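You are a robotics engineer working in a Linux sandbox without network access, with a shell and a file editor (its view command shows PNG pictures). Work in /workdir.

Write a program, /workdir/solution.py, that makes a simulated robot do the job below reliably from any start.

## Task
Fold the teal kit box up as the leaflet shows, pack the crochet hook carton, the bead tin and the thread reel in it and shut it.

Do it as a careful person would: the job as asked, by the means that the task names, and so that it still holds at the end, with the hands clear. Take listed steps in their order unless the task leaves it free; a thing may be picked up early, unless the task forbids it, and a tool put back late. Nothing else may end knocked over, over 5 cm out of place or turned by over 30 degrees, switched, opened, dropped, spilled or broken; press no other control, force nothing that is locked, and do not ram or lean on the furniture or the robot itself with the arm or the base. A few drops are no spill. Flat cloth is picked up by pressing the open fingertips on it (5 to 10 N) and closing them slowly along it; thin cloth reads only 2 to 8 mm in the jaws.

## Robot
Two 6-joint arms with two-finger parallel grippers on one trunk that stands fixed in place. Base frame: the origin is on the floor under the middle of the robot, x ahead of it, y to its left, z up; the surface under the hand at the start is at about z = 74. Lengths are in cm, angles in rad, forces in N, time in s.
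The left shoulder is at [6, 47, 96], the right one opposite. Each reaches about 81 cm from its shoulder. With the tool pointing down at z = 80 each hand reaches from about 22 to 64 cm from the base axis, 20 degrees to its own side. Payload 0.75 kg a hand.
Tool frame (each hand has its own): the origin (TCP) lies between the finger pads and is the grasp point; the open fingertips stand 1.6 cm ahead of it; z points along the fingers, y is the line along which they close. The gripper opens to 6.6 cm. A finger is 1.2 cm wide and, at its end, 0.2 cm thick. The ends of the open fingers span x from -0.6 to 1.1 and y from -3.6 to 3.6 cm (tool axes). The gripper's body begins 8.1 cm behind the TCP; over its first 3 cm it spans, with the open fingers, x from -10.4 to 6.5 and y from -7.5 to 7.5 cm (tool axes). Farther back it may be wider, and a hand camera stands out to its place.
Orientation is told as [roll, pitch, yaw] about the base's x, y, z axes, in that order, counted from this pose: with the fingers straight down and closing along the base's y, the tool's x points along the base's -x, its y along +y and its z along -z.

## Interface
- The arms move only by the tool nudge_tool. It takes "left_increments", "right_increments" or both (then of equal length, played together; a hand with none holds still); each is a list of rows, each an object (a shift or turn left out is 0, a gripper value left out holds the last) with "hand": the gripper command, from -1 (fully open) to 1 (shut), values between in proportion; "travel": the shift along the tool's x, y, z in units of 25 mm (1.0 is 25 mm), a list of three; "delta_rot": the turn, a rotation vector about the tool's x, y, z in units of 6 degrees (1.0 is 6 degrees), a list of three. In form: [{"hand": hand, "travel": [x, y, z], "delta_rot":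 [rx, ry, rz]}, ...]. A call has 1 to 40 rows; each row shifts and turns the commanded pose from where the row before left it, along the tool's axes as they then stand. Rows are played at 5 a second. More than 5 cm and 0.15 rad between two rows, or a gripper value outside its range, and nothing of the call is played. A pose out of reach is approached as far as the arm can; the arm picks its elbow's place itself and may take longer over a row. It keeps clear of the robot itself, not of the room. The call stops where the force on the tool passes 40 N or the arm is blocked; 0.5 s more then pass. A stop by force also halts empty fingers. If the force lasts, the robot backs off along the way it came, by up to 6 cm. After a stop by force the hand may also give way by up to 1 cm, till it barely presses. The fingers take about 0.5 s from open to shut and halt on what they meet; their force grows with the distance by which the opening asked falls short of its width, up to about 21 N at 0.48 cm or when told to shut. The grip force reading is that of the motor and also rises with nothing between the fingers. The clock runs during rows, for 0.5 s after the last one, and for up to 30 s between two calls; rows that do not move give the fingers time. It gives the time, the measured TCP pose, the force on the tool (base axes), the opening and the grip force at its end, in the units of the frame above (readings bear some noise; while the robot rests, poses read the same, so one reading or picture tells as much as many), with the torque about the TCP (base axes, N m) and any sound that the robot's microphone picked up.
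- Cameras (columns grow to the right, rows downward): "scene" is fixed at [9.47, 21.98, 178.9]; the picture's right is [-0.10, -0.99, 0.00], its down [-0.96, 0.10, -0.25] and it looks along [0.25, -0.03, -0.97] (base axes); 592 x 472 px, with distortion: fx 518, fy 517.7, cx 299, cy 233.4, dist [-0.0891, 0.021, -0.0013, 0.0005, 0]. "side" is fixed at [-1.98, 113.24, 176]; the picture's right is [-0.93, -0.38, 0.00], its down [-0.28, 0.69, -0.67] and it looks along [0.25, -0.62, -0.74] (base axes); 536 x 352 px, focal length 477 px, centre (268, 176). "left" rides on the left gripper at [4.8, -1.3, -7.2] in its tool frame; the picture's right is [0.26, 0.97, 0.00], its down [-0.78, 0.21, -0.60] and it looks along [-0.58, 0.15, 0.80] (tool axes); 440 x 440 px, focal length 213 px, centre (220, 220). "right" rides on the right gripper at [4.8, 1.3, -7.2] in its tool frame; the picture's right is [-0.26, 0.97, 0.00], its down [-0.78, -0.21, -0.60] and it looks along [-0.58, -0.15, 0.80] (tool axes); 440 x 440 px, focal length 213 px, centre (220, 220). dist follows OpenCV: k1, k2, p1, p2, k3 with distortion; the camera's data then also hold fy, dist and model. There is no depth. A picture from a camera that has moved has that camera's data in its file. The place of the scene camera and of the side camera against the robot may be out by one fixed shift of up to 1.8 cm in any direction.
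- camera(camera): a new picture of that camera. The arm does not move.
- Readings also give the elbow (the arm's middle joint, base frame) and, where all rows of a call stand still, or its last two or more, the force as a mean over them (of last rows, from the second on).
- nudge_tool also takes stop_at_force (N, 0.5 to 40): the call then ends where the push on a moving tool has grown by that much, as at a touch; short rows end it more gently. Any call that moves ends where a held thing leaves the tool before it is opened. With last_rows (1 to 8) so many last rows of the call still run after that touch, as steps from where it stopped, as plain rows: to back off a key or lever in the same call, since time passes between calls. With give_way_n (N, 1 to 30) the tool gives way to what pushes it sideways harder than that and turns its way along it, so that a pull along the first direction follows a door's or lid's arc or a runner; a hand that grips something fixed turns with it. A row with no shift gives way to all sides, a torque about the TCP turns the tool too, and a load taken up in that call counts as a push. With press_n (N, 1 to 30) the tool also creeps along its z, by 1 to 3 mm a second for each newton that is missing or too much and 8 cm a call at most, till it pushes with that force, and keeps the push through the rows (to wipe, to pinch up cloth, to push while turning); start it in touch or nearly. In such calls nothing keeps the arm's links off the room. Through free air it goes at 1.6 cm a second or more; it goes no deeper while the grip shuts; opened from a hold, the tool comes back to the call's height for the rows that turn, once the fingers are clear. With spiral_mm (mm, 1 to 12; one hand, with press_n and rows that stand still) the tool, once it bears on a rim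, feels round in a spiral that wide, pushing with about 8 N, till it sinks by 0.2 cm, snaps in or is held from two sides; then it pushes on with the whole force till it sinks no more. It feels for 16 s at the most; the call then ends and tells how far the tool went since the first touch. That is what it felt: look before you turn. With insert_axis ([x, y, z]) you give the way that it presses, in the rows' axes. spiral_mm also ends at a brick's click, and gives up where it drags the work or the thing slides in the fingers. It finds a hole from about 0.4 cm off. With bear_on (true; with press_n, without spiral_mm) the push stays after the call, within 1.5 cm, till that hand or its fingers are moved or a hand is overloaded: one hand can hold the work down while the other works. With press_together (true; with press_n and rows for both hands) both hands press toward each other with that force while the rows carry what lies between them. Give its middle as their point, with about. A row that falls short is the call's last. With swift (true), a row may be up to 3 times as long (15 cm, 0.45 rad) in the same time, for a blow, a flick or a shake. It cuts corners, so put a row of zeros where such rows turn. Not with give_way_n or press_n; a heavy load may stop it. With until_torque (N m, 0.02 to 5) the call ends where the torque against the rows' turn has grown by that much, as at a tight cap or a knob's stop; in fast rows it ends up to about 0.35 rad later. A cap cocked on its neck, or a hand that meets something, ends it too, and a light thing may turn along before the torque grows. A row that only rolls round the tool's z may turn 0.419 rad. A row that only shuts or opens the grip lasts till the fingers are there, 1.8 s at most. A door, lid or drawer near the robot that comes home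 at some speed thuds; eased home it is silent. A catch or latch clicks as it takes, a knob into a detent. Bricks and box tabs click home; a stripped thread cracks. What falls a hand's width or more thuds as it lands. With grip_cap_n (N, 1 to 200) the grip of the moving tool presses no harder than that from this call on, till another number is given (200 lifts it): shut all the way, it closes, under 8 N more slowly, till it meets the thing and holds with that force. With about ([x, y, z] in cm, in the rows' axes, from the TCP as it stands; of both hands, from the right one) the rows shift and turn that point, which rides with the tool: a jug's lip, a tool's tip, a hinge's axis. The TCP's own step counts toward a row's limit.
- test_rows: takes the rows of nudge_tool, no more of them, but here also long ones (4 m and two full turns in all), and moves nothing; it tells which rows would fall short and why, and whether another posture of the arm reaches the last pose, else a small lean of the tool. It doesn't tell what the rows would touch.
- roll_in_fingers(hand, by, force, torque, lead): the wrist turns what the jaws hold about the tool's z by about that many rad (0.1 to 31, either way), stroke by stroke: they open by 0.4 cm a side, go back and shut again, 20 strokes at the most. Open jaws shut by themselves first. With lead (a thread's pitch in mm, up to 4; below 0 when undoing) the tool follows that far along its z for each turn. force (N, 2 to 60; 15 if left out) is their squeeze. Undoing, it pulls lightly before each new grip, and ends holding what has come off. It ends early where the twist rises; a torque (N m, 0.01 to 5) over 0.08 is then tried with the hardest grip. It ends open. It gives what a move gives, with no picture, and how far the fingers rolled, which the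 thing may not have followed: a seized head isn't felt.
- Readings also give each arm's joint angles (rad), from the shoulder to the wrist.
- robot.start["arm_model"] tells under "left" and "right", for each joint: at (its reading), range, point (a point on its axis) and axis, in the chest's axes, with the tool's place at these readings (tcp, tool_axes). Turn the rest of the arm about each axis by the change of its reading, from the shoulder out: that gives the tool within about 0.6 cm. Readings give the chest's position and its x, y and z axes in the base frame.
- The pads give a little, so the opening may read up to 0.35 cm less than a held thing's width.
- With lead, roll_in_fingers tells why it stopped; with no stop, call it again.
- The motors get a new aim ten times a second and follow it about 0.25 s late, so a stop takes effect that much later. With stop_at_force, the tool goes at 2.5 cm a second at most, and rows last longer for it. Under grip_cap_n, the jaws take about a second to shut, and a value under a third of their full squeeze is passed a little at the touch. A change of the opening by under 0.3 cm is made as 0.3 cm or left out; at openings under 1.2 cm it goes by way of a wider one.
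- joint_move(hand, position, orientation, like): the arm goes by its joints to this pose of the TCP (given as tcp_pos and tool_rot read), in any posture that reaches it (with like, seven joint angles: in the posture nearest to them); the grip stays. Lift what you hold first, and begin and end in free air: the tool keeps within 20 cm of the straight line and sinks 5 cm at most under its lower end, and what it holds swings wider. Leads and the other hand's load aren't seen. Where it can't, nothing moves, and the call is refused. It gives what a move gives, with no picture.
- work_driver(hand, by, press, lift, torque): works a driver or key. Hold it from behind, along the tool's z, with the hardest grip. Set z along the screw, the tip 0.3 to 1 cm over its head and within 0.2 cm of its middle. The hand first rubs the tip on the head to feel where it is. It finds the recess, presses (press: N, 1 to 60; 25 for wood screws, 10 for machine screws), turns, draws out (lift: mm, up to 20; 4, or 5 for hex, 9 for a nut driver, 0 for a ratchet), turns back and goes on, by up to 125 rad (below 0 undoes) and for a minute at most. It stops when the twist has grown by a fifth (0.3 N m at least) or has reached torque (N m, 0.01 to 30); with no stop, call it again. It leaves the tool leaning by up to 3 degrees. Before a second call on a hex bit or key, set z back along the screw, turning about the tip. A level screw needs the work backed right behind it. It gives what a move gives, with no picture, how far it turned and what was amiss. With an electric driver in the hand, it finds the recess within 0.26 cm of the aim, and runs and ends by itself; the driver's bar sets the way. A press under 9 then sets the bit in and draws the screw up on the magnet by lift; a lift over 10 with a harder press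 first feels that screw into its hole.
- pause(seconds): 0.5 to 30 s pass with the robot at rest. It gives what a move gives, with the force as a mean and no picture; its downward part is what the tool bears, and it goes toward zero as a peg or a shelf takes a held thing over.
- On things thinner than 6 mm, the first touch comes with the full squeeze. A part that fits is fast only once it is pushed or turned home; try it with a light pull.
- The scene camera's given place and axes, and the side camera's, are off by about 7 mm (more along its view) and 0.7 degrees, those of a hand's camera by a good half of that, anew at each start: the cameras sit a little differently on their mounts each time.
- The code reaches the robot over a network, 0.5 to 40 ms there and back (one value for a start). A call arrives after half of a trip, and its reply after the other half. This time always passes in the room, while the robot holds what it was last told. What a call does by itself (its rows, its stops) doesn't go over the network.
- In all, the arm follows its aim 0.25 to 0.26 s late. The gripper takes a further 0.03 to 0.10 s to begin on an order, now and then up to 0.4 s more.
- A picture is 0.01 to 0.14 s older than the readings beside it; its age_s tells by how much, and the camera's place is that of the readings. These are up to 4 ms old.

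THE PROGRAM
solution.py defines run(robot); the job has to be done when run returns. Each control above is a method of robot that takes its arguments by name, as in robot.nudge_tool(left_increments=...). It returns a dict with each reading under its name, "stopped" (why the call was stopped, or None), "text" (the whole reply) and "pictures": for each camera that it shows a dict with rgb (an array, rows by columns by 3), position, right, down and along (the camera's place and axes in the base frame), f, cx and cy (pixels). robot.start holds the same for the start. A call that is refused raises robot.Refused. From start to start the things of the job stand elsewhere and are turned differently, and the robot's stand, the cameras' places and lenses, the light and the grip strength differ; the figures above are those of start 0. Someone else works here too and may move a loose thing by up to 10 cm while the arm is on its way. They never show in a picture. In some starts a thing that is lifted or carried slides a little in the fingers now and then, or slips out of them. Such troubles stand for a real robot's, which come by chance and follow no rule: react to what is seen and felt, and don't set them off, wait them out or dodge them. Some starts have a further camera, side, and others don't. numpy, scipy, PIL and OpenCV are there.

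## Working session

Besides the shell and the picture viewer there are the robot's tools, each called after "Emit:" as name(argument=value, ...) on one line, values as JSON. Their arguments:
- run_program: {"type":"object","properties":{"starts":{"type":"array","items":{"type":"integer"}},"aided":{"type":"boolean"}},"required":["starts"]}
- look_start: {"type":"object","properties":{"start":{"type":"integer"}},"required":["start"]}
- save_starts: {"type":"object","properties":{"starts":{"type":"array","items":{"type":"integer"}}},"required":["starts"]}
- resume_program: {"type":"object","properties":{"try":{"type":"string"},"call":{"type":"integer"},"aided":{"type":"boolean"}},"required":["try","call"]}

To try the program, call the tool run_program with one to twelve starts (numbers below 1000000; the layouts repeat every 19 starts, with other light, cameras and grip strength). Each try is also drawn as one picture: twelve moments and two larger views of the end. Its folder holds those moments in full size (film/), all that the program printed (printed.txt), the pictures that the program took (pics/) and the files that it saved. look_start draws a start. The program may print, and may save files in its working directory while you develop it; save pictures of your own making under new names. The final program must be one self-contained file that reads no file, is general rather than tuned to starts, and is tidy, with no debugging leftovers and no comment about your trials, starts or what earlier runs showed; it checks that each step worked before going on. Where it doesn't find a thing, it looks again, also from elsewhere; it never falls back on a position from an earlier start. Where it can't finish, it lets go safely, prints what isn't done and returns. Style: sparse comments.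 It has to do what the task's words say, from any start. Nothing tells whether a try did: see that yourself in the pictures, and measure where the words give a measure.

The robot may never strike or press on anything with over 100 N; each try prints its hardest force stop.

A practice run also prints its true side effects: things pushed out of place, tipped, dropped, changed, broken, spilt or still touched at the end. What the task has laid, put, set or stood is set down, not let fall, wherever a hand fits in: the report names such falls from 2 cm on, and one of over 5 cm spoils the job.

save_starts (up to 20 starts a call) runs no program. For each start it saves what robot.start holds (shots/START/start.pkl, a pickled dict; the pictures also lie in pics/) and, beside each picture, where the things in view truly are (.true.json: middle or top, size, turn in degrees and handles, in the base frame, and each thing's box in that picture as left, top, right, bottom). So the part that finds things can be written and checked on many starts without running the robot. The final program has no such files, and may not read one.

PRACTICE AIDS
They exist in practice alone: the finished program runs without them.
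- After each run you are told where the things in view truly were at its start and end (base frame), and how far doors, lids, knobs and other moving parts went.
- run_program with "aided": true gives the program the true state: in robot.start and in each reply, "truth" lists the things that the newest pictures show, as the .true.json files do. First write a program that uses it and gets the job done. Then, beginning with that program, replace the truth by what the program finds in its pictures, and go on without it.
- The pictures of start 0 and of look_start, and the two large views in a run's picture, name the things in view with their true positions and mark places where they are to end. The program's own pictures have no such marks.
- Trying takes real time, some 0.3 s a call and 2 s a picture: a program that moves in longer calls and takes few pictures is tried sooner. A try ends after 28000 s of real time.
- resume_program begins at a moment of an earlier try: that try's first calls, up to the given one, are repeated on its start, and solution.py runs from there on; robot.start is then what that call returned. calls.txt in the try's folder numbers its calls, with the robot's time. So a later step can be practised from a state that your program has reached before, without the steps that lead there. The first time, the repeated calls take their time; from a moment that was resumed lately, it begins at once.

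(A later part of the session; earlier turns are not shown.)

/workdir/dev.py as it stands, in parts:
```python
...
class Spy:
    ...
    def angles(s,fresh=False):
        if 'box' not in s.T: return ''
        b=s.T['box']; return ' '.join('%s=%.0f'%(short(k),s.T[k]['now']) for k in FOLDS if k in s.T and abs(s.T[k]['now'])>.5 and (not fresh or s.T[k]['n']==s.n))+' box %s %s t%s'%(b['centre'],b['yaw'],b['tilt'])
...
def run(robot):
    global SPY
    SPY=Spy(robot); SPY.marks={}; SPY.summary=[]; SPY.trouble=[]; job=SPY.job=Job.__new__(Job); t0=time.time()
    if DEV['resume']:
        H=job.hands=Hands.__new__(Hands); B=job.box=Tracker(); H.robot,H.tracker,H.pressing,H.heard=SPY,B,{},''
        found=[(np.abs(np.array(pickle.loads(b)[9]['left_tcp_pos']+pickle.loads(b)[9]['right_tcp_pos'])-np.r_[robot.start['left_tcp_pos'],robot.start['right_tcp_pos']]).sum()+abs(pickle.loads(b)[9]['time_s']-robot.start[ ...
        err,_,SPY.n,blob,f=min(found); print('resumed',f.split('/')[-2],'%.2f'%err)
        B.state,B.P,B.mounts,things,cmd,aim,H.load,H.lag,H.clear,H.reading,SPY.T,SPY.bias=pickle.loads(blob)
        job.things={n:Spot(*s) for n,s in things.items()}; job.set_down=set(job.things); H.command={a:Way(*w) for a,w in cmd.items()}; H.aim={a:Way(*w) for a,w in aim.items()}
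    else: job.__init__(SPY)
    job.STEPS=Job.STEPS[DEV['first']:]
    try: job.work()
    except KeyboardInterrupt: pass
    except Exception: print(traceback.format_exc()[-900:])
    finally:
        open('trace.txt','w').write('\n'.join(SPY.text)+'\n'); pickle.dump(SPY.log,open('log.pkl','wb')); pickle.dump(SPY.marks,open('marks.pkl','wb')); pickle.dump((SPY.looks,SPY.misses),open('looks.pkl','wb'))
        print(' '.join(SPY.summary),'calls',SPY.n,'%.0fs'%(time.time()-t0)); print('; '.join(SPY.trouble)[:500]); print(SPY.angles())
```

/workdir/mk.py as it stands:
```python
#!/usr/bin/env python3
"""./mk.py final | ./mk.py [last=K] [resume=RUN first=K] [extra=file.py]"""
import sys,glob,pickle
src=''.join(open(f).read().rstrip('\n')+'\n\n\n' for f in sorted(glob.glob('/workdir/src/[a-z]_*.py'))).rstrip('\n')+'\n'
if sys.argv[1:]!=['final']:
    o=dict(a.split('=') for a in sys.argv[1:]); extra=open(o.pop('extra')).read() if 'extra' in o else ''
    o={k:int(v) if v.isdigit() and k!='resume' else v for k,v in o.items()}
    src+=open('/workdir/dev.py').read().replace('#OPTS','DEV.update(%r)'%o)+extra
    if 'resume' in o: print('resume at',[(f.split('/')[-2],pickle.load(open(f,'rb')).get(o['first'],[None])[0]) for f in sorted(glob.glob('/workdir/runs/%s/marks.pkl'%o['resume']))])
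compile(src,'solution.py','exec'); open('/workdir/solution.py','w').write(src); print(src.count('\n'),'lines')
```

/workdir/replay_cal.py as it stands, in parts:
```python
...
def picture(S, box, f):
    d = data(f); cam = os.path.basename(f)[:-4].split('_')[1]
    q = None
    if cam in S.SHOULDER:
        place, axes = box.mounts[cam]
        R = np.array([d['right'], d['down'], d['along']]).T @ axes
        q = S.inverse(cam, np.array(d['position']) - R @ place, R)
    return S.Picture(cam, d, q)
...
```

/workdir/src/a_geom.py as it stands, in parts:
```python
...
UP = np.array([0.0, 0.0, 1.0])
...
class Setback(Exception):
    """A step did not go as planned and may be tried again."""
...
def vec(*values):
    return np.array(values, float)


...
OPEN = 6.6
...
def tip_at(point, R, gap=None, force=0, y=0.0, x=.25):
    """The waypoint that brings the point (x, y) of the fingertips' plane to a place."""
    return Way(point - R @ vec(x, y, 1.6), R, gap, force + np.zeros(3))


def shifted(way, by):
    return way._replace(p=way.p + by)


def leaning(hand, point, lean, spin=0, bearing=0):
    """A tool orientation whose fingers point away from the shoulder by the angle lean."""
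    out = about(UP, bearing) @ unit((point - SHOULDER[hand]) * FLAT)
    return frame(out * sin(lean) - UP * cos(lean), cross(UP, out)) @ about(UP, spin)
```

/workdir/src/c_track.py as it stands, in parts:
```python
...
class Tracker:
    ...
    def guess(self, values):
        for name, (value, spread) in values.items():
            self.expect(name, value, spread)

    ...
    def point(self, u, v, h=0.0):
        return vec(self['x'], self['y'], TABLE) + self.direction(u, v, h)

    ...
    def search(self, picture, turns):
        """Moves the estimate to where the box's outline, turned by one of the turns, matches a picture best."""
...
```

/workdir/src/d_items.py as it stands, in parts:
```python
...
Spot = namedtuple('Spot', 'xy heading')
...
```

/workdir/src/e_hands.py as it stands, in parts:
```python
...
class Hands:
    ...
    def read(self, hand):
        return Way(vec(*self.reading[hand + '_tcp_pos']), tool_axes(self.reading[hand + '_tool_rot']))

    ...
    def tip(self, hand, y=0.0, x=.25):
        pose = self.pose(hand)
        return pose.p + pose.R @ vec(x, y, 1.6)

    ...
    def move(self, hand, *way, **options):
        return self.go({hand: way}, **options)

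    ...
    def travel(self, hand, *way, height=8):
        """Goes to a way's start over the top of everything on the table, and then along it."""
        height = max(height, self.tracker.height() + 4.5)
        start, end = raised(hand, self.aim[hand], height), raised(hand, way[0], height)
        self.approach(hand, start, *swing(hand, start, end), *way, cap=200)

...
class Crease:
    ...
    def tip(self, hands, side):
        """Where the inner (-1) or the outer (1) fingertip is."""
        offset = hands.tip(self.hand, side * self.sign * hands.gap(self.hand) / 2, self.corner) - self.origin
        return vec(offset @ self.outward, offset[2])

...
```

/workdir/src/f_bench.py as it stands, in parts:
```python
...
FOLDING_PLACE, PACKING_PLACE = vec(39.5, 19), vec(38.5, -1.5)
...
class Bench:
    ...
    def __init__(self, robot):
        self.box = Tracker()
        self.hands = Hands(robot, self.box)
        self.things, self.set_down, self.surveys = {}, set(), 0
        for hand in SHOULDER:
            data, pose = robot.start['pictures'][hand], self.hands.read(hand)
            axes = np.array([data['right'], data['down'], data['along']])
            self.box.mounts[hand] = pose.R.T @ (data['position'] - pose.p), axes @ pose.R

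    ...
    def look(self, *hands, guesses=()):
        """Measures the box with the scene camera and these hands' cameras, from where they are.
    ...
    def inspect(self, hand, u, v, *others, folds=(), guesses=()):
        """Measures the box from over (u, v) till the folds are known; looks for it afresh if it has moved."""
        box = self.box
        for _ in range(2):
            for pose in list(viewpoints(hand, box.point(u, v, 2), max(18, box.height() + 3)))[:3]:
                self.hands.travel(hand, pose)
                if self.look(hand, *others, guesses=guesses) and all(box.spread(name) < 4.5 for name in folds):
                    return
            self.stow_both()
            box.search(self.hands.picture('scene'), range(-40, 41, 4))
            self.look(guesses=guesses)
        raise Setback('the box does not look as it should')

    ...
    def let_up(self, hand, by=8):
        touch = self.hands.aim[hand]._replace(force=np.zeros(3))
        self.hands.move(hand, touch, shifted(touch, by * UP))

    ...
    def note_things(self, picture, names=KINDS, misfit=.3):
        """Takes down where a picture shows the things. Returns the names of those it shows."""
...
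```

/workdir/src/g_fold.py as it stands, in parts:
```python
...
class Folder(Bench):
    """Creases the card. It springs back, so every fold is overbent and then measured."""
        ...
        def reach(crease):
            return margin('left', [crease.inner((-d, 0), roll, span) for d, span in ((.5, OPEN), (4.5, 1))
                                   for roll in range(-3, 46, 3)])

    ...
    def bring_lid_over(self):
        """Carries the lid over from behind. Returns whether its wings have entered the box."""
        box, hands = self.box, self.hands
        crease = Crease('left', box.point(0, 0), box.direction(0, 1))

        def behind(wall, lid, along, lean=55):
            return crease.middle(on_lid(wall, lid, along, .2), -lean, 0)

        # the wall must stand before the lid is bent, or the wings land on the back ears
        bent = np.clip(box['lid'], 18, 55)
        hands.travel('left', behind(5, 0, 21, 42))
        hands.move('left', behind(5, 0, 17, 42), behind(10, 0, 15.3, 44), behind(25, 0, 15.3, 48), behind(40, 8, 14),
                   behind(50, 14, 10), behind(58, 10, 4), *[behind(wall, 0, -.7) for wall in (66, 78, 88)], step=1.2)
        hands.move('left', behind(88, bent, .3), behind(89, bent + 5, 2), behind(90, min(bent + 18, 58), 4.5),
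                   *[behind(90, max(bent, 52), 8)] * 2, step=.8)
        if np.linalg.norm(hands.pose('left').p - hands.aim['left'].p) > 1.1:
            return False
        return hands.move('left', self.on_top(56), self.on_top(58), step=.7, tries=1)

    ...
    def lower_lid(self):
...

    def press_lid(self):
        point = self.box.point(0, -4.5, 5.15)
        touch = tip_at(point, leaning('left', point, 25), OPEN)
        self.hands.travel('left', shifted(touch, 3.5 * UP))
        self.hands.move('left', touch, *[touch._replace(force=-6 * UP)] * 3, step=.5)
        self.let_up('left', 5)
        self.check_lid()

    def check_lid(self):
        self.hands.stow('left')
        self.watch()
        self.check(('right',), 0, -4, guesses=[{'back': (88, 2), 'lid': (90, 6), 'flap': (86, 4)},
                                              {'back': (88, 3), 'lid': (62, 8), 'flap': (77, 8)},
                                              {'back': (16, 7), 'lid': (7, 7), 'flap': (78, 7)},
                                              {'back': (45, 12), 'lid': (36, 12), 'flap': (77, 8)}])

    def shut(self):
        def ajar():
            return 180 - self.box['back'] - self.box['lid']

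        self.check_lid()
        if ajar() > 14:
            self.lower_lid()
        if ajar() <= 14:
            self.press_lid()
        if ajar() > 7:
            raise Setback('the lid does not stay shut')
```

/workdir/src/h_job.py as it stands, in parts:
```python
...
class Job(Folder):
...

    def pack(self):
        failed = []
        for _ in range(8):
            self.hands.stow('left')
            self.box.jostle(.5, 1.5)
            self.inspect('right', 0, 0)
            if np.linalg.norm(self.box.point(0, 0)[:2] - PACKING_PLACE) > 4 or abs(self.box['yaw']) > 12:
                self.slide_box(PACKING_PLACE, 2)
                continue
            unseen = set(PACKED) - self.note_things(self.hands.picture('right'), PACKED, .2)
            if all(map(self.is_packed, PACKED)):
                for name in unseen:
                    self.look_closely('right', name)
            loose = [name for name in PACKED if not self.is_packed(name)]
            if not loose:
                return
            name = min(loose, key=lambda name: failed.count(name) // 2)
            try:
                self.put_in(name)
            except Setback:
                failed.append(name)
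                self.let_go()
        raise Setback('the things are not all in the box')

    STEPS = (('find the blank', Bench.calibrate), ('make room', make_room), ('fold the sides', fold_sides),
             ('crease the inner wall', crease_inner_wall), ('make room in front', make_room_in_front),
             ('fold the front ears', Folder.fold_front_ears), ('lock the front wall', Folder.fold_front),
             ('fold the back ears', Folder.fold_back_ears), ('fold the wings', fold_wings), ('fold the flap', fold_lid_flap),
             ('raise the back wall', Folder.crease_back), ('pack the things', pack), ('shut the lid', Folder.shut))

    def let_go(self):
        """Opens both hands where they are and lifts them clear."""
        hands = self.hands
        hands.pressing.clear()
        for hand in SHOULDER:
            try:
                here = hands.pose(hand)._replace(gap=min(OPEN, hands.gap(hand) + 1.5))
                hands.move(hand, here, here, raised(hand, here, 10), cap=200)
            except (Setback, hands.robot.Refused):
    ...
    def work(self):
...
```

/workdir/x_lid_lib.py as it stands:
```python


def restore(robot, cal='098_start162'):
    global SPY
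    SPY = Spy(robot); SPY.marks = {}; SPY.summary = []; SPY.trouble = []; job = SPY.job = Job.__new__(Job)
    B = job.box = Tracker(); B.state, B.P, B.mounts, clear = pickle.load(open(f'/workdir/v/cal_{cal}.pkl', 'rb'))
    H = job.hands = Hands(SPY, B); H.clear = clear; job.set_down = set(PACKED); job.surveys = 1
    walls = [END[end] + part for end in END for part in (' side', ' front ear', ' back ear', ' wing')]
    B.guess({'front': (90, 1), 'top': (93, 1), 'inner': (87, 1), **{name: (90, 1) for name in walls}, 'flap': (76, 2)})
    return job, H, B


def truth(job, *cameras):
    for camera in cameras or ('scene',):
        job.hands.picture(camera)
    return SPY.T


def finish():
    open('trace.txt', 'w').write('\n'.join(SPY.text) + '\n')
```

```bash
cd /workdir && python3 - <<'E'
import re
def sub(path, old, new):
    s = open(path).read(); assert s.count(old) == 1, (path, old, s.count(old)); open(path, 'w').write(s.replace(old, new))
g, h, f = 'src/g_fold.py', 'src/h_job.py', 'src/f_bench.py'
sub(g, """        bent = np.clip(box['lid'], 18, 55)
        hands.travel('left', behind(5, 0, 21, 42))
""", """        bent = np.clip(box['lid'], 18, 55)
        # a crease that is still straight is not crossed, as the fingertip can catch in it
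        lid, along = (12, 1.5) if box['lid'] < 18 else (0, -.7)
        hands.travel('left', behind(5, 0, 21, 42))
""")
sub(g, "*[behind(wall, 0, -.7) for wall in (66, 78, 88)], step=1.2)", "*[behind(wall, lid, along) for wall in (66, 78, 88)], step=1.2)")
sub(g, "hands.move('left', behind(88, bent, .3), behind(89", "hands.move('left', behind(88, bent, max(along, .3)), behind(89")
sub(g, """    def press_lid(self):
        point""", """    def press_lid(self):
        \"\"\"Presses on the lid. Returns whether it went all the way down.\"\"\"
        point""")
sub(g, """        self.let_up('left', 5)
        self.check_lid()
""", """        home = self.hands.tip('left')[2] < point[2] + .85
        self.let_up('left', 5)
        self.check_lid()
        return home
""")
s = open(g).read(); i = s.index("\n    def shut(self):"); open(g, 'w').write(s[:i])
sub(h, "    def pack(self):\n", "    def pack(self, within=4):\n")
sub(h, "- PACKING_PLACE) > 4 or abs(self.box['yaw']) > 12:", "- PACKING_PLACE) > within or abs(self.box['yaw']) > 3 * within:")
sub(h, """        raise Setback('the things are not all in the box')
""", """        raise Setback('the things are not all in the box')

    def shut(self):
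        def ajar():
            return 180 - self.box['back'] - self.box['lid']

        self.check_lid()
        if ajar() > 14:
            # a closing that failed may have shifted the things into the flap's way
            if self.closings and self.box['back'] < 80:
                self.pack(12)
            self.closings += 1
            self.lower_lid()
        if ajar() > 14 or not self.press_lid() or ajar() > 7:
            raise Setback('the lid does not stay shut')
""")
sub(h, "('shut the lid', Folder.shut)", "('shut the lid', shut)")
sub(f, "self.things, self.set_down, self.surveys = {}, set(), 0", "self.things, self.set_down, self.surveys, self.closings = {}, set(), 0, 0")
E
sed -i 's/job.set_down=set(job.things);/job.set_down=set(job.things); job.closings=0;/' dev.py
cat > x_repack.py <<'E'
exec(open('/workdir/x_lid_lib.py').read())
def run(robot):
    job, H, B = restore(robot); job.closings = 1
    B.guess({'x': (39.3, 1), 'y': (-8.9, 1), 'yaw': (-7, 2), 'back': (45, 4), 'lid': (30, 4)})
    job.things = {'carton': Spot(vec(38.7, 3.2), 0), 'tin': Spot(vec(35, -2.3), 0), 'reel': Spot(vec(42.6, -2.5), 0)}
    job.STEPS = Job.STEPS[-1:]
    try:
        job.work()
    except Exception:
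        print(traceback.format_exc()[-600:])
    print('; '.join(SPY.trouble), SPY.n, SPY.angles())
    finish()
E
./mk.py extra=x_repack.py
```

```text
2029 lines
```

Emit:
resume_program(try="098_start162", call=633, aided=true)

```text
start 162: the program ran to its end; ended at 1380 s after 144 calls; force stops 0; side effects: none; picture: runs/102_start162/film.png
truly, at the start (base frame, cm): teal kit box middle [47.3, 21.6, 74.1], turned 9.0 degrees; crochet hook carton middle [46.5, -18.3, 74.8], turned -16.0 degrees; teal kit box inside top [47.3, 21.7, 74.2], turned 9.0 degrees; bead tin middle [31.2, -8.3, 74.9], turned -99.0 degrees; thread reel middle [49.9, -4.6, 74.9], turned -127.0 degrees; teal kit box left front ear middle [37.9, 8.8, 74.1], turned to -0.0 degrees (shut 90.0, open 0.0); teal kit box left side middle [36.1, 19.8, 74.1], turned to -0.0 degrees (shut 90.0, open 0.0); teal kit box front wall middle [49.1, 10.6, 74.1], turned to -0.0 degrees (shut 90.0, open 0.0); teal kit box wall top middle [49.5, 7.7, 74.1], turned to -0.0 degrees (shut 90.0, open 0.0); teal kit box inner wall middle [50.0, 4.8, 74.1], turned to -0.0 degrees (shut 90.0, open 0.0); teal kit box left back ear middle [34.4, 30.8, 74.1], turned to 0.0 degrees (shut 90.0, open 0.0); teal kit box back wall middle [45.5, 32.6, 74.1], turned to -0.0 degrees (shut 90.0, open 0.0); teal kit box right front ear middle [60.2, 12.4, 74.1], turned to -0.0 degrees (shut 90.0, open 0.0); teal kit box right side middle [58.5, 23.4, 74.1], turned to -0.0 degrees (shut 90.0, open 0.0); teal kit box left lid wing middle [33.5, 42.0, 74.1], turned to 0.0 degrees (shut 90.0, open 0.0); teal kit box right back ear middle [56.7, 34.3, 74.1], turned to 0.0 degrees (shut 90.0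, open 0.0)
truly, at the end (base frame, cm): teal kit box middle [39.2, -9.1, 74.1], turned -7.0 degrees; crochet hook carton middle [38.7, -9.7, 75.0], turned -12.0 degrees; teal kit box inside top [39.2, -9.0, 74.2], turned -7.0 degrees; bead tin middle [35.2, -14.0, 75.1], turned -154.0 degrees; thread reel middle [42.1, -15.2, 75.1], turned -108.0 degrees; teal kit box wall top middle [38.2, -17.3, 79.5], turned to 94.7 degrees (shut 90.0, open 0.0); teal kit box lid flap middle [42.0, 14.4, 90.4], turned to 71.7 degrees (shut 90.0, open 0.0); teal kit box front wall middle [38.1, -17.5, 76.8], turned to 89.5 degrees (shut 90.0, open 0.0); teal kit box inner wall middle [38.2, -17.0, 76.8], turned to 84.5 degrees (shut 90.0, open 0.0); small bead cup middle [44.0, -68.5, 75.3], turned -90.0 degrees; teal kit box left lid wing middle [33.1, 9.4, 84.6], turned to 91.3 degrees (shut 90.0, open 0.0); teal kit box lid middle [41.4, 9.6, 82.7], turned to 8.7 degrees (shut 90.0, open 0.0); cone seat middle [40.0, -78.0, 75.1], turned -90.0 degrees; teal kit box left side middle [30.6, -8.1, 76.8], turned to 89.7 degrees (shut 90.0, open 0.0); lime thread cone middle [49.0, -77.0, 79.9], turned -90.0 degrees; teal kit box right side middle [47.7, -10.1, 76.8], turned to 89.7 degrees (shut 90.0, open 0.0)
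truly, parts that move: teal kit box left front ear turns from 90 (shut) to 0 (open) degrees: -0 at the start, -0 to -0 on the way, -0 at the end; teal kit box left side turns from 90 (shut) to 0 (open) degrees: -0 at the start, -0 to 89.8 on the way, 89.7 at the end; teal kit box front wall turns from 90 (shut) to 0 (open) degrees: -0 at the start, -0 to 90.6 on the way, 89.5 at the end; teal kit box wall top turns from 90 (shut) to 0 (open) degrees: -0 at the start, -0 to 96.2 on the way, 94.7 at the end; teal kit box inner wall turns from 90 (shut) to 0 (open) degrees: -0 at the start, -0 to 84.5 on the way, 84.5 at the end; teal kit box left back ear turns from 90 (shut) to 0 (open) degrees: 0 at the start, 0 to 117 on the way, 91.2 at the end; teal kit box back wall turns from 90 (shut) to 0 (open) degrees: -0 at the start, -0 to 91.2 on the way, 34.7 at the end; teal kit box right front ear turns from 90 (shut) to 0 (open) degrees: -0 at the start, -0 to -0 on the way, -0 at the end
Stopped, as the box does not look as it should. Not done: shut the lid.
 144 fw=90 t=95 iw=84 bw=35 l=9 fl=72 ns=90 nw=91 nbe=91 fs=90 fw=92 fbe=91 box [39.2, -9.1, 74.1] -7.0 t0
```

```bash
cd /workdir && grep -v "  \. " runs/102_start162/trace.txt | cut -c1-170 | head -50
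```

```text
  0 == 12 shut the lid
  2   SEE sr q0.17 0.09 41 c435 (39.1 -8.5 -8) d(-0.15 0.60 -1.1) bw 82~2 l 56~2[9] fl 87~4[72] 
  2   SEE sr q0.17 0.03 9 c398 (39.1 -7.9 -9) d(-0.08 1.19 -1.6) bw 83~3 l 50~3[9] fl 75~5[72] 
  2   SEE sr q0.05 0.00 6 c118 (39.1 -9.4 -7) d(-0.10 -0.31 0.1) bw 26~3 l 19~4[9] fl 80~5[72] 
  2   SEE sr q0.03 0.00 6 c134 (38.9 -8.8 -7) d(-0.26 0.32 0.0) bw 25~5 l 20~8[9] fl 75~7[72] 
  3   MISS right [ 0.2  -0.07 -0.86] 1.0
  5   BLIND sr q0.25 0.00 4 c0 (39.1 -9.4 -7) d(-0.10 -0.31 0.1) bw 26~3[35] l 19~4[9] fl 80~5[72] 
  5   BLIND sr q0.24 0.01 22 c0 (39.1 -9.4 -7) d(-0.10 -0.31 0.1) fw 90~10[90] t 93~10[95] iw 87~10[84] bw 26~10[35] l 19~10[9] fl 80~10[72] ns 90~10[90] nw 90~10[91] nfe
  8   BLIND sr q0.28 0.00 1 c0 (39.1 -9.4 -7) d(-0.10 -0.31 0.1) bw 26~3[35] l 19~4[9] fl 80~5[72] 
  8   BLIND sr q0.29 0.10 14 c0 (39.1 -9.4 -7) d(-0.10 -0.31 0.1) fw 90~10[90] t 93~10[95] iw 87~10[84] bw 26~10[35] l 19~10[9] fl 80~10[72] ns 90~10[90] nw 90~10[91] nfe
 11   BLIND sr q0.23 0.00 4 c0 (39.1 -9.4 -7) d(-0.10 -0.31 0.1) bw 26~3[35] l 19~4[9] fl 80~5[72] 
 11   BLIND sr q0.23 0.01 18 c0 (39.1 -9.4 -7) d(-0.10 -0.31 0.1) fw 90~10[90] t 93~10[95] iw 87~10[84] bw 26~10[35] l 19~10[9] fl 80~10[72] ns 90~10[90] nw 90~10[91] nfe
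 14   BLIND s q0.22 0.00 0 c0 (39.0 -9.5 -7) d(-0.20 -0.40 0.1) bw 26~3[35] l 19~4[9] fl 80~5[72] 
 14   BLIND s q0.22 0.00 3 c0 (39.0 -9.5 -7) d(-0.20 -0.40 0.1) fw 90~10[90] t 93~10[95] iw 87~10[84] bw 26~10[35] l 19~10[9] fl 80~10[72] ns 90~10[90] nw 90~10[91] nfe 9
 17   BLIND sr q0.25 0.00 4 c0 (39.0 -9.5 -7) d(-0.20 -0.40 0.1) bw 26~3[35] l 19~4[9] fl 80~5[72] 
 17   BLIND sr q0.23 0.15 16 c0 (39.0 -9.5 -7) d(-0.20 -0.40 0.1) fw 90~10[90] t 93~10[95] iw 87~10[84] bw 26~10[35] l 19~10[9] fl 80~10[72] ns 90~10[90] nw 90~10[91] nfe
 20   BLIND sr q0.28 0.00 2 c0 (39.0 -9.5 -7) d(-0.20 -0.40 0.1) bw 26~3[35] l 19~4[9] fl 80~5[72] 
 20   BLIND sr q0.29 0.07 16 c0 (39.0 -9.5 -7) d(-0.20 -0.40 0.1) fw 90~10[90] t 93~10[95] iw 87~10[84] bw 26~10[35] l 19~10[9] fl 80~10[72] ns 90~10[90] nw 90~10[91] nfe
 23   BLIND sr q0.23 0.00 4 c0 (39.0 -9.5 -7) d(-0.20 -0.40 0.1) bw 26~3[35] l 19~4[9] fl 80~5[72] 
 23   BLIND sr q0.23 0.00 19 c0 (39.0 -9.5 -7) d(-0.20 -0.40 0.1) fw 90~10[90] t 93~10[95] iw 87~10[84] bw 26~10[35] l 19~10[9] fl 80~10[72] ns 90~10[90] nw 90~10[91] nfe
 26   BLIND s q0.22 0.00 0 c0 (39.0 -9.5 -7) d(-0.20 -0.40 0.1) bw 26~3[35] l 19~4[9] fl 80~5[72] 
 26   BLIND s q0.22 0.00 2 c0 (39.0 -9.5 -7) d(-0.20 -0.40 0.1) fw 90~10[90] t 93~10[95] iw 87~10[84] bw 26~10[35] l 19~10[9] fl 80~10[72] ns 90~10[90] nw 90~10[91] nfe 9
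 31   SEE sr q0.18 0.09 43 c418 (39.1 -8.4 -9) d(-0.07 0.72 -2.2) bw 83~2[35] l 54~2[9] fl 87~4[72] 
 31   SEE sr q0.18 0.03 7 c394 (39.1 -8.4 -9) d(-0.06 0.72 -2.3) bw 83~3[35] l 51~3[9] fl 75~5[72] 
 31   SEE sr q0.05 0.00 5 c117 (39.1 -9.5 -7) d(-0.12 -0.43 0.1) bw 25~3[35] l 20~4[9] fl 79~5[72] 
 31   SEE sr q0.03 0.00 6 c132 (38.9 -8.8 -7) d(-0.28 0.32 -0.2) bw 24~5[35] l 21~8[9] fl 75~7[72] 
 34   BLIND sr q0.26 0.00 5 c0 (39.1 -9.5 -7) d(-0.12 -0.43 0.1) bw 25~3[35] l 20~4[9] fl 79~5[72] 
 34   BLIND sr q0.23 0.16 16 c0 (39.1 -9.5 -7) d(-0.12 -0.43 0.1) fw 90~10[90] t 93~10[95] iw 87~10[84] bw 25~10[35] l 20~10[9] fl 79~10[72] ns 90~10[90] nw 90~10[91] nfe
 37   BLIND sr q0.29 0.00 2 c0 (39.1 -9.5 -7) d(-0.12 -0.43 0.1) bw 25~3[35] l 20~4[9] fl 79~5[72] 
 37   BLIND sr q0.30 0.14 13 c0 (39.1 -9.5 -7) d(-0.12 -0.43 0.1) fw 90~10[90] t 93~10[95] iw 87~10[84] bw 25~10[35] l 20~10[9] fl 79~10[72] ns 90~10[90] nw 90~10[91] nfe
 40   BLIND sr q0.23 0.00 5 c0 (39.1 -9.5 -7) d(-0.12 -0.43 0.1) bw 25~3[35] l 20~4[9] fl 79~5[72] 
 40   BLIND sr q0.22 0.00 6 c0 (39.1 -9.5 -7) d(-0.12 -0.43 0.1) fw 90~10[90] t 93~10[95] iw 87~10[84] bw 25~10[35] l 20~10[9] fl 79~10[72] ns 90~10[90] nw 90~10[91] nfe 
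 43   BLIND s q0.22 0.00 0 c0 (39.0 -9.5 -7) d(-0.20 -0.40 0.1) bw 25~3[35] l 20~4[9] fl 79~5[72] 
 43   BLIND s q0.22 0.00 2 c0 (39.0 -9.5 -7) d(-0.20 -0.40 0.1) fw 90~10[90] t 93~10[95] iw 87~10[84] bw 25~10[35] l 20~10[9] fl 79~10[72] ns 90~10[90] nw 90~10[91] nfe 9
 46   BLIND sr q0.25 0.00 5 c0 (39.0 -9.5 -7) d(-0.20 -0.40 0.1) bw 25~3[35] l 20~4[9] fl 79~5[72] 
 46   BLIND sr q0.23 0.16 10 c0 (39.0 -9.5 -7) d(-0.20 -0.40 0.1) fw 90~10[90] t 93~10[95] iw 87~10[84] bw 25~10[35] l 20~10[9] fl 79~10[72] ns 90~10[90] nw 90~10[91] nfe
 49   BLIND sr q0.28 0.00 2 c0 (39.0 -9.5 -7) d(-0.20 -0.40 0.1) bw 25~3[35] l 20~4[9] fl 79~5[72] 
 49   BLIND sr q0.29 0.07 14 c0 (39.0 -9.5 -7) d(-0.20 -0.40 0.1) fw 90~10[90] t 93~10[95] iw 87~10[84] bw 25~10[35] l 20~10[9] fl 79~10[72] ns 90~10[90] nw 90~10[91] nfe
 52   BLIND sr q0.23 0.00 5 c0 (39.0 -9.5 -7) d(-0.20 -0.40 0.1) bw 25~3[35] l 20~4[9] fl 79~5[72] 
 52   BLIND sr q0.22 0.00 19 c0 (39.0 -9.5 -7) d(-0.20 -0.40 0.1) fw 90~10[90] t 93~10[95] iw 87~10[84] bw 25~10[35] l 20~10[9] fl 79~10[72] ns 90~10[90] nw 90~10[91] nfe
 55   BLIND s q0.22 0.00 0 c0 (39.0 -9.5 -7) d(-0.20 -0.40 0.1) bw 25~3[35] l 20~4[9] fl 79~5[72] 
 55   BLIND s q0.22 0.00 2 c0 (39.0 -9.5 -7) d(-0.20 -0.40 0.1) fw 90~10[90] t 93~10[95] iw 87~10[84] bw 25~10[35] l 20~10[9] fl 79~10[72] ns 90~10[90] nw 90~10[91] nfe 9
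 60   SEE sr q0.18 0.09 43 c418 (39.2 -8.3 -9) d(-0.02 0.79 -1.7) bw 83~2[35] l 54~2[9] fl 86~4[72] 
 60   SEE sr q0.18 0.01 9 c383 (39.1 -8.2 -9) d(-0.07 0.90 -1.7) bw 83~3[35] l 49~3[9] fl 78~5[72] 
 60   SEE sr q0.05 0.00 5 c116 (39.1 -9.5 -7) d(-0.10 -0.39 0.1) bw 26~4[35] l 19~4[9] fl 79~5[72] 
 60   SEE sr q0.03 0.00 6 c126 (39.0 -8.9 -7) d(-0.21 0.24 -0.3) bw 22~6[35] l 24~9[9] fl 75~7[72] 
 63   BLIND sr q0.25 0.00 6 c0 (39.1 -9.5 -7) d(-0.10 -0.39 0.1) bw 26~4[35] l 19~4[9] fl 79~5[72] 
 63   BLIND sr q0.25 0.03 13 c0 (39.1 -9.5 -7) d(-0.10 -0.39 0.1) fw 90~10[90] t 93~10[95] iw 87~10[84] bw 26~10[35] l 19~10[9] fl 79~10[72] ns 90~10[90] nw 90~10[91] nfe
 66   BLIND sr q0.28 0.00 1 c0 (39.1 -9.5 -7) d(-0.10 -0.39 0.1) bw 26~4[35] l 19~4[9] fl 79~5[72] 
 66   BLIND sr q0.29 0.12 17 c0 (39.1 -9.5 -7) d(-0.10 -0.39 0.1) fw 90~10[90] t 93~10[95] iw 87~10[84] bw 26~10[35] l 19~10[9] fl 79~10[72] ns 90~10[90] nw 90~10[91] nfe
```

```bash
cd /workdir && python3 - <<'E'
def sub(path, old, new):
    s = open(path).read(); assert s.count(old) == 1, (path, old, s.count(old)); open(path, 'w').write(s.replace(old, new))
f = 'src/f_bench.py'
sub(f, """            box.search(self.hands.picture('scene'), range(-40, 41, 4))
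            self.look(guesses=guesses)
""", """            scene = self.hands.picture('scene')
            box.search(scene, range(-40, 41, 4))
            self.note_things(scene)
            self.look(guesses=guesses)
""")
sub(f, "till the folds are known; looks for it afresh if it has moved.", "till the folds are known; looks afresh for it and the things if they have moved.")
E
./mk.py extra=x_repack.py; awk 'length>135' src/*.py
```

```text
2031 lines
            return [shifted(pose(85, fold, *grip), np.interp(fold, (30, 90), (.6, 0)) * UP) for fold in np.linspace(box[name], last, 14)]
            hands.move('right', *[pose(86, fold, *grip) for fold in np.linspace(last, rest + 7, 5)], pose(86, rest, *grip, 2.5), turn=7.4)
```

Emit:
resume_program(try="098_start162", call=633, aided=true)

```text
start 162: the program ran to its end; ended at 1214 s after 105 calls; force stops 0; side effects: none; picture: runs/103_start162/film.png
truly, at the start (base frame, cm): teal kit box middle [47.3, 21.6, 74.1], turned 9.0 degrees; crochet hook carton middle [46.5, -18.3, 74.8], turned -16.0 degrees; teal kit box inside top [47.3, 21.7, 74.2], turned 9.0 degrees; bead tin middle [31.2, -8.3, 74.9], turned -99.0 degrees; thread reel middle [49.9, -4.6, 74.9], turned -127.0 degrees; teal kit box left front ear middle [37.9, 8.8, 74.1], turned to -0.0 degrees (shut 90.0, open 0.0); teal kit box left side middle [36.1, 19.8, 74.1], turned to -0.0 degrees (shut 90.0, open 0.0); teal kit box front wall middle [49.1, 10.6, 74.1], turned to -0.0 degrees (shut 90.0, open 0.0); teal kit box wall top middle [49.5, 7.7, 74.1], turned to -0.0 degrees (shut 90.0, open 0.0); teal kit box inner wall middle [50.0, 4.8, 74.1], turned to -0.0 degrees (shut 90.0, open 0.0); teal kit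 box left back ear middle [34.4, 30.8, 74.1], turned to 0.0 degrees (shut 90.0, open 0.0); teal kit box back wall middle [45.5, 32.6, 74.1], turned to -0.0 degrees (shut 90.0, open 0.0); teal kit box right front ear middle [60.2, 12.4, 74.1], turned to -0.0 degrees (shut 90.0, open 0.0); teal kit box right side middle [58.5, 23.4, 74.1], turned to -0.0 degrees (shut 90.0, open 0.0); teal kit box left lid wing middle [33.5, 42.0, 74.1], turned to 0.0 degrees (shut 90.0, open 0.0); teal kit box right back ear middle [56.7, 34.3, 74.1], turned to 0.0 degrees (shut 90.0, open 0.0)
truly, at the end (base frame, cm): teal kit box middle [39.0, -10.6, 74.1], turned -16.0 degrees; crochet hook carton middle [39.2, -7.0, 75.0], turned -14.0 degrees; teal kit box inside top [39.0, -10.5, 74.2], turned -16.0 degrees; bead tin middle [35.3, -12.0, 75.1], turned 160.0 degrees; thread reel middle [41.1, -12.5, 75.1], turned -129.0 degrees; teal kit box wall top middle [36.7, -18.5, 79.5], turned to 94.7 degrees (shut 90.0, open 0.0); teal kit box front wall middle [36.7, -18.8, 76.8], turned to 89.5 degrees (shut 90.0, open 0.0); teal kit box inner wall middle [36.8, -18.3, 76.8], turned to 84.5 degrees (shut 90.0, open 0.0); teal kit box right front ear middle [42.2, -20.1, 76.8], turned to 89.6 degrees (shut 90.0, open 0.0); teal kit box lid flap middle [36.9, -17.9, 76.6], turned to 85.7 degrees (shut 90.0, open 0.0); small bead cup middle [44.0, -68.5, 75.3], turned -90.0 degrees; teal kit box lid middle [39.1, -10.1, 79.2], turned to 94.2 degrees (shut 90.0, open 0.0); cone seat middle [40.0, -78.0, 75.1], turned -90.0 degrees; lime thread cone middle [49.0, -77.0, 79.9], turned -90.0 degrees; teal kit box left side middle [30.7, -8.2, 76.8], turned to 89.7 degrees (shut 90.0, open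 0.0); teal kit box right side middle [47.3, -13.0, 76.8], turned to 89.7 degrees (shut 90.0, open 0.0)
truly, parts that move: teal kit box left front ear turns from 90 (shut) to 0 (open) degrees: -0 at the start, -0 to -0 on the way, -0 at the end; teal kit box left side turns from 90 (shut) to 0 (open) degrees: -0 at the start, -0 to 89.7 on the way, 89.7 at the end; teal kit box front wall turns from 90 (shut) to 0 (open) degrees: -0 at the start, -0 to 90.6 on the way, 89.5 at the end; teal kit box wall top turns from 90 (shut) to 0 (open) degrees: -0 at the start, -0 to 96 on the way, 94.7 at the end; teal kit box inner wall turns from 90 (shut) to 0 (open) degrees: -0 at the start, -0 to 84.7 on the way, 84.5 at the end; teal kit box left back ear turns from 90 (shut) to 0 (open) degrees: 0 at the start, 0 to 91.2 on the way, 89.5 at the end; teal kit box back wall turns from 90 (shut) to 0 (open) degrees: -0 at the start, -0 to 90.5 on the way, 87.9 at the end; teal kit box right front ear turns from 90 (shut) to 0 (open) degrees: -0 at the start, -0 to 90.1 on the way, 89.6 at the end
Stopped, as a place is beyond the left arm. Not done: shut the lid.
86 travel: a place is beyond the left arm; 90 travel: a place is beyond the left arm; 94 travel: a place is beyond the left arm; 98 travel: a place is beyond the left arm; 102 travel: a place is beyond the left arm 105 fw=90 t=95 iw=84 bw=88 l=94 fl=86 ns=90 nw=91 nbe=90 fs=90 fw=92 ffe=90 fbe=90 box [39.0, -10.6, 74.1] -16.0 t0
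```

```bash
cd /workdir && grep -E "carry|SETBACK|bring|tuck|THINGS" runs/103_start162/trace.txt | sed -E 's/fw=90 t=9. iw=8. //; s/(ns|nw|nbe|nfe|fs|fw|fbe|ffe)=[0-9]+ ?//g' | cut -c1-190 | head -50; python3 - <<'E'
def sub(path, old, new):
    s = open(path).read(); assert s.count(old) == 1, (path, old, s.count(old)); open(path, 'w').write(s.replace(old, new))
g = 'src/g_fold.py'
s = open(g).read(); i = s.index("    def press_lid(self):"); j = s.index("    def check_lid(self):")
s = s[:i] + '''    def press_lid(self):
        """Presses on the lid. Returns whether it went all the way down."""
        hands, point = self.hands, self.box.point(0, -4.5, 5.15)
        hand = 'left' if self.reach('left', point[:2]) < 66 else 'right'
        touch = tip_at(point, leaning(hand, point, 25), OPEN)
        hands.travel(hand, shifted(touch, 3.5 * UP))
        hands.move(hand, touch, *[touch._replace(force=-6 * UP)] * 3, step=.5)
        home = hands.tip(hand)[2] < point[2] + .85
        self.let_up(hand, 5)
        self.check_lid()
        return home

''' + s[j:]
open(g, 'w').write(s)
E
./mk.py extra=x_repack.py
```

```text
 13   THINGS s tin [ 35.3 -14.6] h112 [ 0.1 -0.6] reel [ 42.2 -15.6] h153 [ 0.1 -0.4] carton [ 38.7 -10.4] h167 [-0.  -0.7]
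 18   THINGS r carton [39.  -9.7] h167 [0.3 0. ] tin [ 35.3 -14.1] h90 [ 0.1 -0.1] reel [ 42.3 -15.3] h45 [ 0.2 -0.1]
 18 carry right carton Spot(xy=array([39.63387628, -6.06520135]), heading=-6.660908713047826)
 20   THINGS r carton [39.  -9.6] h167 [0.3 0.1]
 22   . carry  R3 (-0.04 -0.20 0.60) g4.59/0 F[3, 4, 4] bw=35 l=9 box [39.2, -9.1, 74.1] -7.0 t0
 23   . carry  R1 (-0.17 -0.23 0.41) g2.53/10 F[0, 0, 6] bw=35 l=9 box [39.2, -9.1, 74.1] -7.0 t0
 24   . carry  R6 (-0.06 3.49 8.05) g2.53/10 F[-12, -16, 0] bw=35 l=9 box [39.1, -9.1, 74.1] -7.0 t0
 26   . carry  R4 (-0.07 3.79 2.91) g2.53/10 F[2, 2, 3] bw=35 l=9 box [39.1, -9.1, 74.1] -7.0 t0
 27   . carry  R4 (-0.18 3.50 0.60) g2.53/9 F[3, 3, 3] bw=35 l=9 box [39.1, -9.1, 74.1] -7.0 t0
 28   . carry  R1 (-0.17 3.49 0.57) g3.62/0 F[2, 1, 0] bw=35 l=9 box [39.1, -9.1, 74.1] -7.0 t0
 29   . carry  R5 (-0.04 3.43 7.34) g3.62/0 F[-1, -2, -7] bw=35 l=9 box [39.1, -9.1, 74.1] -7.0 t0
 33   THINGS r carton [39.4 -6. ] h174 [0.4 0. ] tin [ 35.3 -14.2] h45 [ 0.1 -0.1] reel [ 42.2 -15.4] h180 [ 0.1 -0.2]
 33 carry right tin Spot(xy=array([ 35.21256379, -11.09444651]), heading=-6.7834958734880795)
 35   THINGS r tin [ 35.3 -14. ] h31 [0.1 0.1]
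 37   . carry  R3 (-3.84 -5.28 0.14) g6.59/0 F[-3, -2, 8] bw=31 l=7 box [38.3, -10.8, 74.1] -11.0 t0
 38   . carry  R1 (-3.68 -5.31 0.14) g4.66/9 F[0, -2, 9] bw=31 l=7 box [38.2, -10.7, 74.1] -12.0 t0
 39   . carry  R10 (-3.86 -2.26 7.35) g4.66/9 F[-9, -13, 1] bw=31 l=7 box [38.2, -10.8, 74.1] -12.0 t0
 41   . carry  R4 (-3.96 -2.15 2.29) g4.66/10 F[2, 2, 3] bw=31 l=7 box [38.2, -10.8, 74.1] -12.0 t0
 42   . carry  R4 (-3.66 -1.84 1.10) g4.66/10 F[-5, -6, 18] bw=31 l=7 box [38.3, -10.7, 74.1] -12.0 t0
 43   . carry  R1 (-3.60 -1.82 1.10) g5.95/0 F[3, 5, 1] bw=31 l=7 box [38.0, -9.9, 74.1] -13.0 t0
 44   . carry  R5 (-3.77 -2.18 7.33) g5.95/0 F[-2, -2, -7] bw=31 l=7 box [38.0, -9.9, 74.1] -13.0 t0
 48   THINGS r carton [38.6 -6.5] h168 [ 0.3 -0. ] tin [ 34.4 -11.2] h180 [ 0.1 -0.2] reel [ 40.9 -16.4] h0 [ 0.1 -0.1]
 48 carry right reel Spot(xy=array([ 41.56802763, -12.86550352]), heading=-12.190071788202197)
 50   THINGS r reel [ 40.9 -16.2] h90 [0.1 0.1]
 52   . carry  R3 (3.58 -5.79 0.29) g6.18/0 F[1, 3, 5] bw=30 l=7 box [39.1, -11.8, 74.1] -15.0 t0
 53   . carry  R1 (3.74 -5.95 0.09) g4.11/10 F[-1, -1, 7] bw=30 l=7 box [39.1, -11.8, 74.1] -15.0 t0
 54   . carry  R6 (3.83 -2.53 7.24) g4.10/10 F[-12, -13, 0] bw=30 l=7 box [39.0, -11.8, 74.1] -15.0 t0
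 56   . carry  R4 (3.74 -2.32 2.24) g4.10/9 F[2, 4, 4] bw=30 l=7 box [39.0, -11.8, 74.1] -15.0 t0
 57   . carry  R4 (3.65 -2.22 0.36) g4.10/10 F[2, 3, 6] bw=30 l=7 box [39.0, -11.8, 74.1] -15.0 t0
 58   . carry  R1 (3.70 -2.19 0.34) g5.20/0 F[4, 4, 1] bw=30 l=7 box [38.6, -11.1, 74.1] -15.0 t0
 59   . carry  R5 (3.74 -2.23 7.51) g5.20/0 F[-2, -2, -7] bw=30 l=7 box [38.6, -11.1, 74.1] -15.0 t0
 63   THINGS r carton [39.1 -7.4] h167 [ 0.3 -0. ] tin [ 35.1 -12.7] h180 [ 0.2 -0.2] reel [ 40.9 -12.9] h90 [ 0.2 -0.1]
 68 bring_lid_over
 70   . bring_lid_over  L35 (0.09 8.62 6.76) g0.00/23 F[-10, 9, 5] bw=76 l=13 box [38.7, -10.9, 74.1] -15.0 t0
 71   . bring_lid_over  L12 (0.35 2.46 10.25) g0.00/23 F[-11, 14, 4] bw=90 l=45 fl=72 box [38.7, -10.9, 74.1] -15.0 t0
 72   . bring_lid_over  L3 (0.30 1.13 9.98) g0.00/23 F[-10, 13, 5] bw=90 l=53 fl=72 box [38.7, -10.9, 74.1] -15.0 t0
 73 tuck_flap
 74   . tuck_flap  R4 (0.02 -12.70 11.35) g4.00/0 F[-2, -2, -9] bw=90 l=54 fl=72 box [38.7, -10.9, 74.1] -15.0 t0
 75   . tuck_flap  L3 (0.26 0.88 9.14) g0.00/22 F[-3, 4, 4] bw=90 l=60 fl=72 box [38.7, -11.0, 74.1] -15.0 t0
 78   . tuck_flap  R9 (0.17 -6.60 9.45) g4.00/0 F[-7, -7, 5] bw=90 l=61 fl=114 box [38.7, -11.0, 74.1] -15.0 t0
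 79   . tuck_flap  L5 (0.60 2.30 6.46) g0.00/23 F[-11, 10, 6] R5 (-0.01 -7.94 6.16) g4.00/0 F[3, 4, 4] bw=88 l=86 fl=92 box [39.0, -10.6, 74.1] -16.0 t0
 80   . tuck_flap  R5 (-0.12 -14.20 11.97) g4.00/0 F[9, 4, -7] t=95 iw=84 bw=88 l=86 fl=92 box [39.0, -10.6, 74.1] -16.0 t0
 81   . tuck_flap  L3 (0.58 2.33 5.53) g0.00/23 F[-11, 12, 6] t=95 iw=84 bw=88 l=94 fl=86 box [39.0, -10.6, 74.1] -16.0 t0
 86 SETBACK travel a place is beyond the left arm
 90 SETBACK travel a place is beyond the left arm
 94 SETBACK travel a place is beyond the left arm
 98 SETBACK travel a place is beyond the left arm
102 SETBACK travel a place is beyond the left arm
2032 lines
```

```bash
cd /workdir && grep -E "SEE|BLIND" runs/103_start162/trace.txt | cut -c1-125 | tail -22 | head -16
```

```text
 68   SEE sl q0.06 0.08 6 c262 (39.2 -9.5 -14) d(0.61 1.53 0.7)  
 77   SEE sr q0.06 0.08 23 c333 (38.6 -10.9 -17) d(-0.09 0.14 -1.6) bw 85~1[90] l 71~1[60] fl 93~2[72] 
 86   SEE sr q0.09 0.00 1 c105 (39.0 -11.0 -16) d(-0.02 -0.37 0.1) bw 88~2[88] l 91~3[94] fl 86~4[86] 
 86   SEE sr q0.10 0.00 11 c116 (39.0 -10.9 -16) d(0.00 -0.34 0.2) bw 92~2[88] l 86~2[94] fl 77~7[86] 
 86   BLIND sr q0.77 0.00 25 c0 (38.6 -10.9 -17) d(-0.39 -0.26 -0.6) bw 16~7[88] l 7~7[94] fl 78~7[86] 
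 86   SEE sr q0.07 0.00 32 c591 (38.8 -10.5 -15) d(-0.24 0.10 0.9) bw -6~7[88] l -7~8[94] fl 76~8[86] 
 90   SEE sr q0.09 0.00 0 c104 (39.0 -11.0 -16) d(-0.00 -0.39 0.2) bw 88~2[88] l 91~4[94] fl 86~4[86] 
 90   SEE sr q0.10 0.00 11 c116 (39.0 -11.0 -16) d(0.03 -0.37 0.4) bw 91~2[88] l 87~3[94] fl 78~8[86] 
 90   BLIND sr q0.77 0.00 22 c0 (39.0 -11.0 -16) d(-0.02 -0.37 0.1) bw 16~7[88] l 7~7[94] fl 78~7[86] 
 90   SEE sr q0.07 0.00 32 c587 (38.8 -10.6 -15) d(-0.17 0.01 1.1) bw -7~7[88] l -6~8[94] fl 76~8[86] 
 94   SEE sr q0.08 0.00 1 c104 (39.0 -11.0 -16) d(-0.03 -0.39 0.3) bw 88~2[88] l 92~3[94] fl 86~4[86] 
 94   SEE sr q0.08 0.00 11 c116 (39.0 -11.0 -16) d(-0.01 -0.37 0.4) bw 92~3[88] l 87~3[94] fl 77~8[86] 
 94   BLIND sr q0.77 0.00 21 c0 (39.0 -11.0 -16) d(-0.00 -0.39 0.2) bw 16~7[88] l 7~7[94] fl 78~7[86] 
 94   SEE sr q0.06 0.00 31 c584 (38.8 -10.7 -15) d(-0.20 -0.07 1.0) bw -6~7[88] l -6~8[94] fl 76~8[86] 
 98   SEE sr q0.09 0.00 1 c104 (39.0 -11.0 -16) d(-0.04 -0.41 0.2) bw 88~2[88] l 91~4[94] fl 86~4[86] 
 98   SEE sr q0.08 0.00 12 c116 (39.0 -11.0 -16) d(-0.02 -0.38 0.4) bw 91~2[88] l 87~3[94] fl 77~8[86] 
```

Emit:
resume_program(try="098_start162", call=633, aided=true)

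```text
start 162: the program ran to its end; ended at 1235 s after 108 calls; force stops 0; side effects: none; picture: runs/104_start162/film.png
truly, at the start (base frame, cm): teal kit box middle [47.3, 21.6, 74.1], turned 9.0 degrees; crochet hook carton middle [46.5, -18.3, 74.8], turned -16.0 degrees; teal kit box inside top [47.3, 21.7, 74.2], turned 9.0 degrees; bead tin middle [31.2, -8.3, 74.9], turned -99.0 degrees; thread reel middle [49.9, -4.6, 74.9], turned -127.0 degrees; teal kit box left front ear middle [37.9, 8.8, 74.1], turned to -0.0 degrees (shut 90.0, open 0.0); teal kit box left side middle [36.1, 19.8, 74.1], turned to -0.0 degrees (shut 90.0, open 0.0); teal kit box front wall middle [49.1, 10.6, 74.1], turned to -0.0 degrees (shut 90.0, open 0.0); teal kit box wall top middle [49.5, 7.7, 74.1], turned to -0.0 degrees (shut 90.0, open 0.0); teal kit box inner wall middle [50.0, 4.8, 74.1], turned to -0.0 degrees (shut 90.0, open 0.0); teal kit box left back ear middle [34.4, 30.8, 74.1], turned to 0.0 degrees (shut 90.0, open 0.0); teal kit box back wall middle [45.5, 32.6, 74.1], turned to -0.0 degrees (shut 90.0, open 0.0); teal kit box right front ear middle [60.2, 12.4, 74.1], turned to -0.0 degrees (shut 90.0, open 0.0); teal kit box right side middle [58.5, 23.4, 74.1], turned to -0.0 degrees (shut 90.0, open 0.0); teal kit box left lid wing middle [33.5, 42.0, 74.1], turned to 0.0 degrees (shut 90.0, open 0.0); teal kit box right back ear middle [56.7, 34.3, 74.1], turned to 0.0 degrees (shut 90.0, open 0.0)
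truly, at the end (base frame, cm): teal kit box middle [40.4, -10.8, 74.1], turned -13.0 degrees; crochet hook carton middle [40.4, -7.0, 75.0], turned -10.0 degrees; teal kit box inside top [40.4, -10.7, 74.2], turned -13.0 degrees; bead tin middle [36.3, -11.8, 75.1], turned 125.0 degrees; thread reel middle [43.5, -13.6, 75.1], turned -128.0 degrees; teal kit box wall top middle [38.5, -18.8, 79.5], turned to 95.1 degrees (shut 90.0, open 0.0); teal kit box front wall middle [38.5, -19.0, 76.8], turned to 89.5 degrees (shut 90.0, open 0.0); teal kit box inner wall middle [38.6, -18.5, 76.8], turned to 84.2 degrees (shut 90.0, open 0.0); teal kit box lid flap middle [38.7, -18.2, 76.7], turned to 86.2 degrees (shut 90.0, open 0.0); small bead cup middle [44.0, -68.5, 75.3], turned -90.0 degrees; teal kit box lid middle [40.5, -10.2, 79.3], turned to 93.7 degrees (shut 90.0, open 0.0); teal kit box left side middle [32.0, -8.8, 76.8], turned to 89.8 degrees (shut 90.0, open 0.0); teal kit box left lid wing middle [32.5, -8.7, 77.1], turned to 91.1 degrees (shut 90.0, open 0.0); cone seat middle [40.0, -78.0, 75.1], turned -90.0 degrees; lime thread cone middle [49.0, -77.0, 79.9], turned -90.0 degrees; teal kit box right lid wing middle [48.4, -12.4, 77.1], turned to 92.1 degrees (shut 90.0, open 0.0)
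truly, parts that move: teal kit box left front ear turns from 90 (shut) to 0 (open) degrees: -0 at the start, -0 to -0 on the way, -0 at the end; teal kit box left side turns from 90 (shut) to 0 (open) degrees: -0 at the start, -0 to 89.8 on the way, 89.8 at the end; teal kit box front wall turns from 90 (shut) to 0 (open) degrees: -0 at the start, -0 to 90.6 on the way, 89.5 at the end; teal kit box wall top turns from 90 (shut) to 0 (open) degrees: -0 at the start, -0 to 96.1 on the way, 95.1 at the end; teal kit box inner wall turns from 90 (shut) to 0 (open) degrees: -0 at the start, -0 to 85.1 on the way, 84.2 at the end; teal kit box left back ear turns from 90 (shut) to 0 (open) degrees: 0 at the start, 0 to 91.2 on the way, 89.5 at the end; teal kit box back wall turns from 90 (shut) to 0 (open) degrees: -0 at the start, -0 to 90.5 on the way, 87.9 at the end; teal kit box right front ear turns from 90 (shut) to 0 (open) degrees: -0 at the start, -0 to -0 on the way, -0 at the end
 108 fw=90 t=95 iw=84 bw=88 l=94 fl=86 ns=90 nw=91 nbe=90 fs=90 fw=92 fbe=90 box [40.4, -10.8, 74.1] -13.0 t0
```

```bash
cd /workdir && python3 - <<'E'
def sub(path, old, new):
    s = open(path).read(); assert s.count(old) == 1, (path, old, s.count(old)); open(path, 'w').write(s.replace(old, new))
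sub('src/h_job.py', "                self.pack(12)\n", "                self.pack(12)\n                self.check_lid()\n")
E
sed -e "s/'back': (45, 4), 'lid': (30, 4)/'back': (88, 2), 'lid': (88, 3)/" x_repack.py > x_ajar.py; ./mk.py extra=x_ajar.py
```

```text
2033 lines
```

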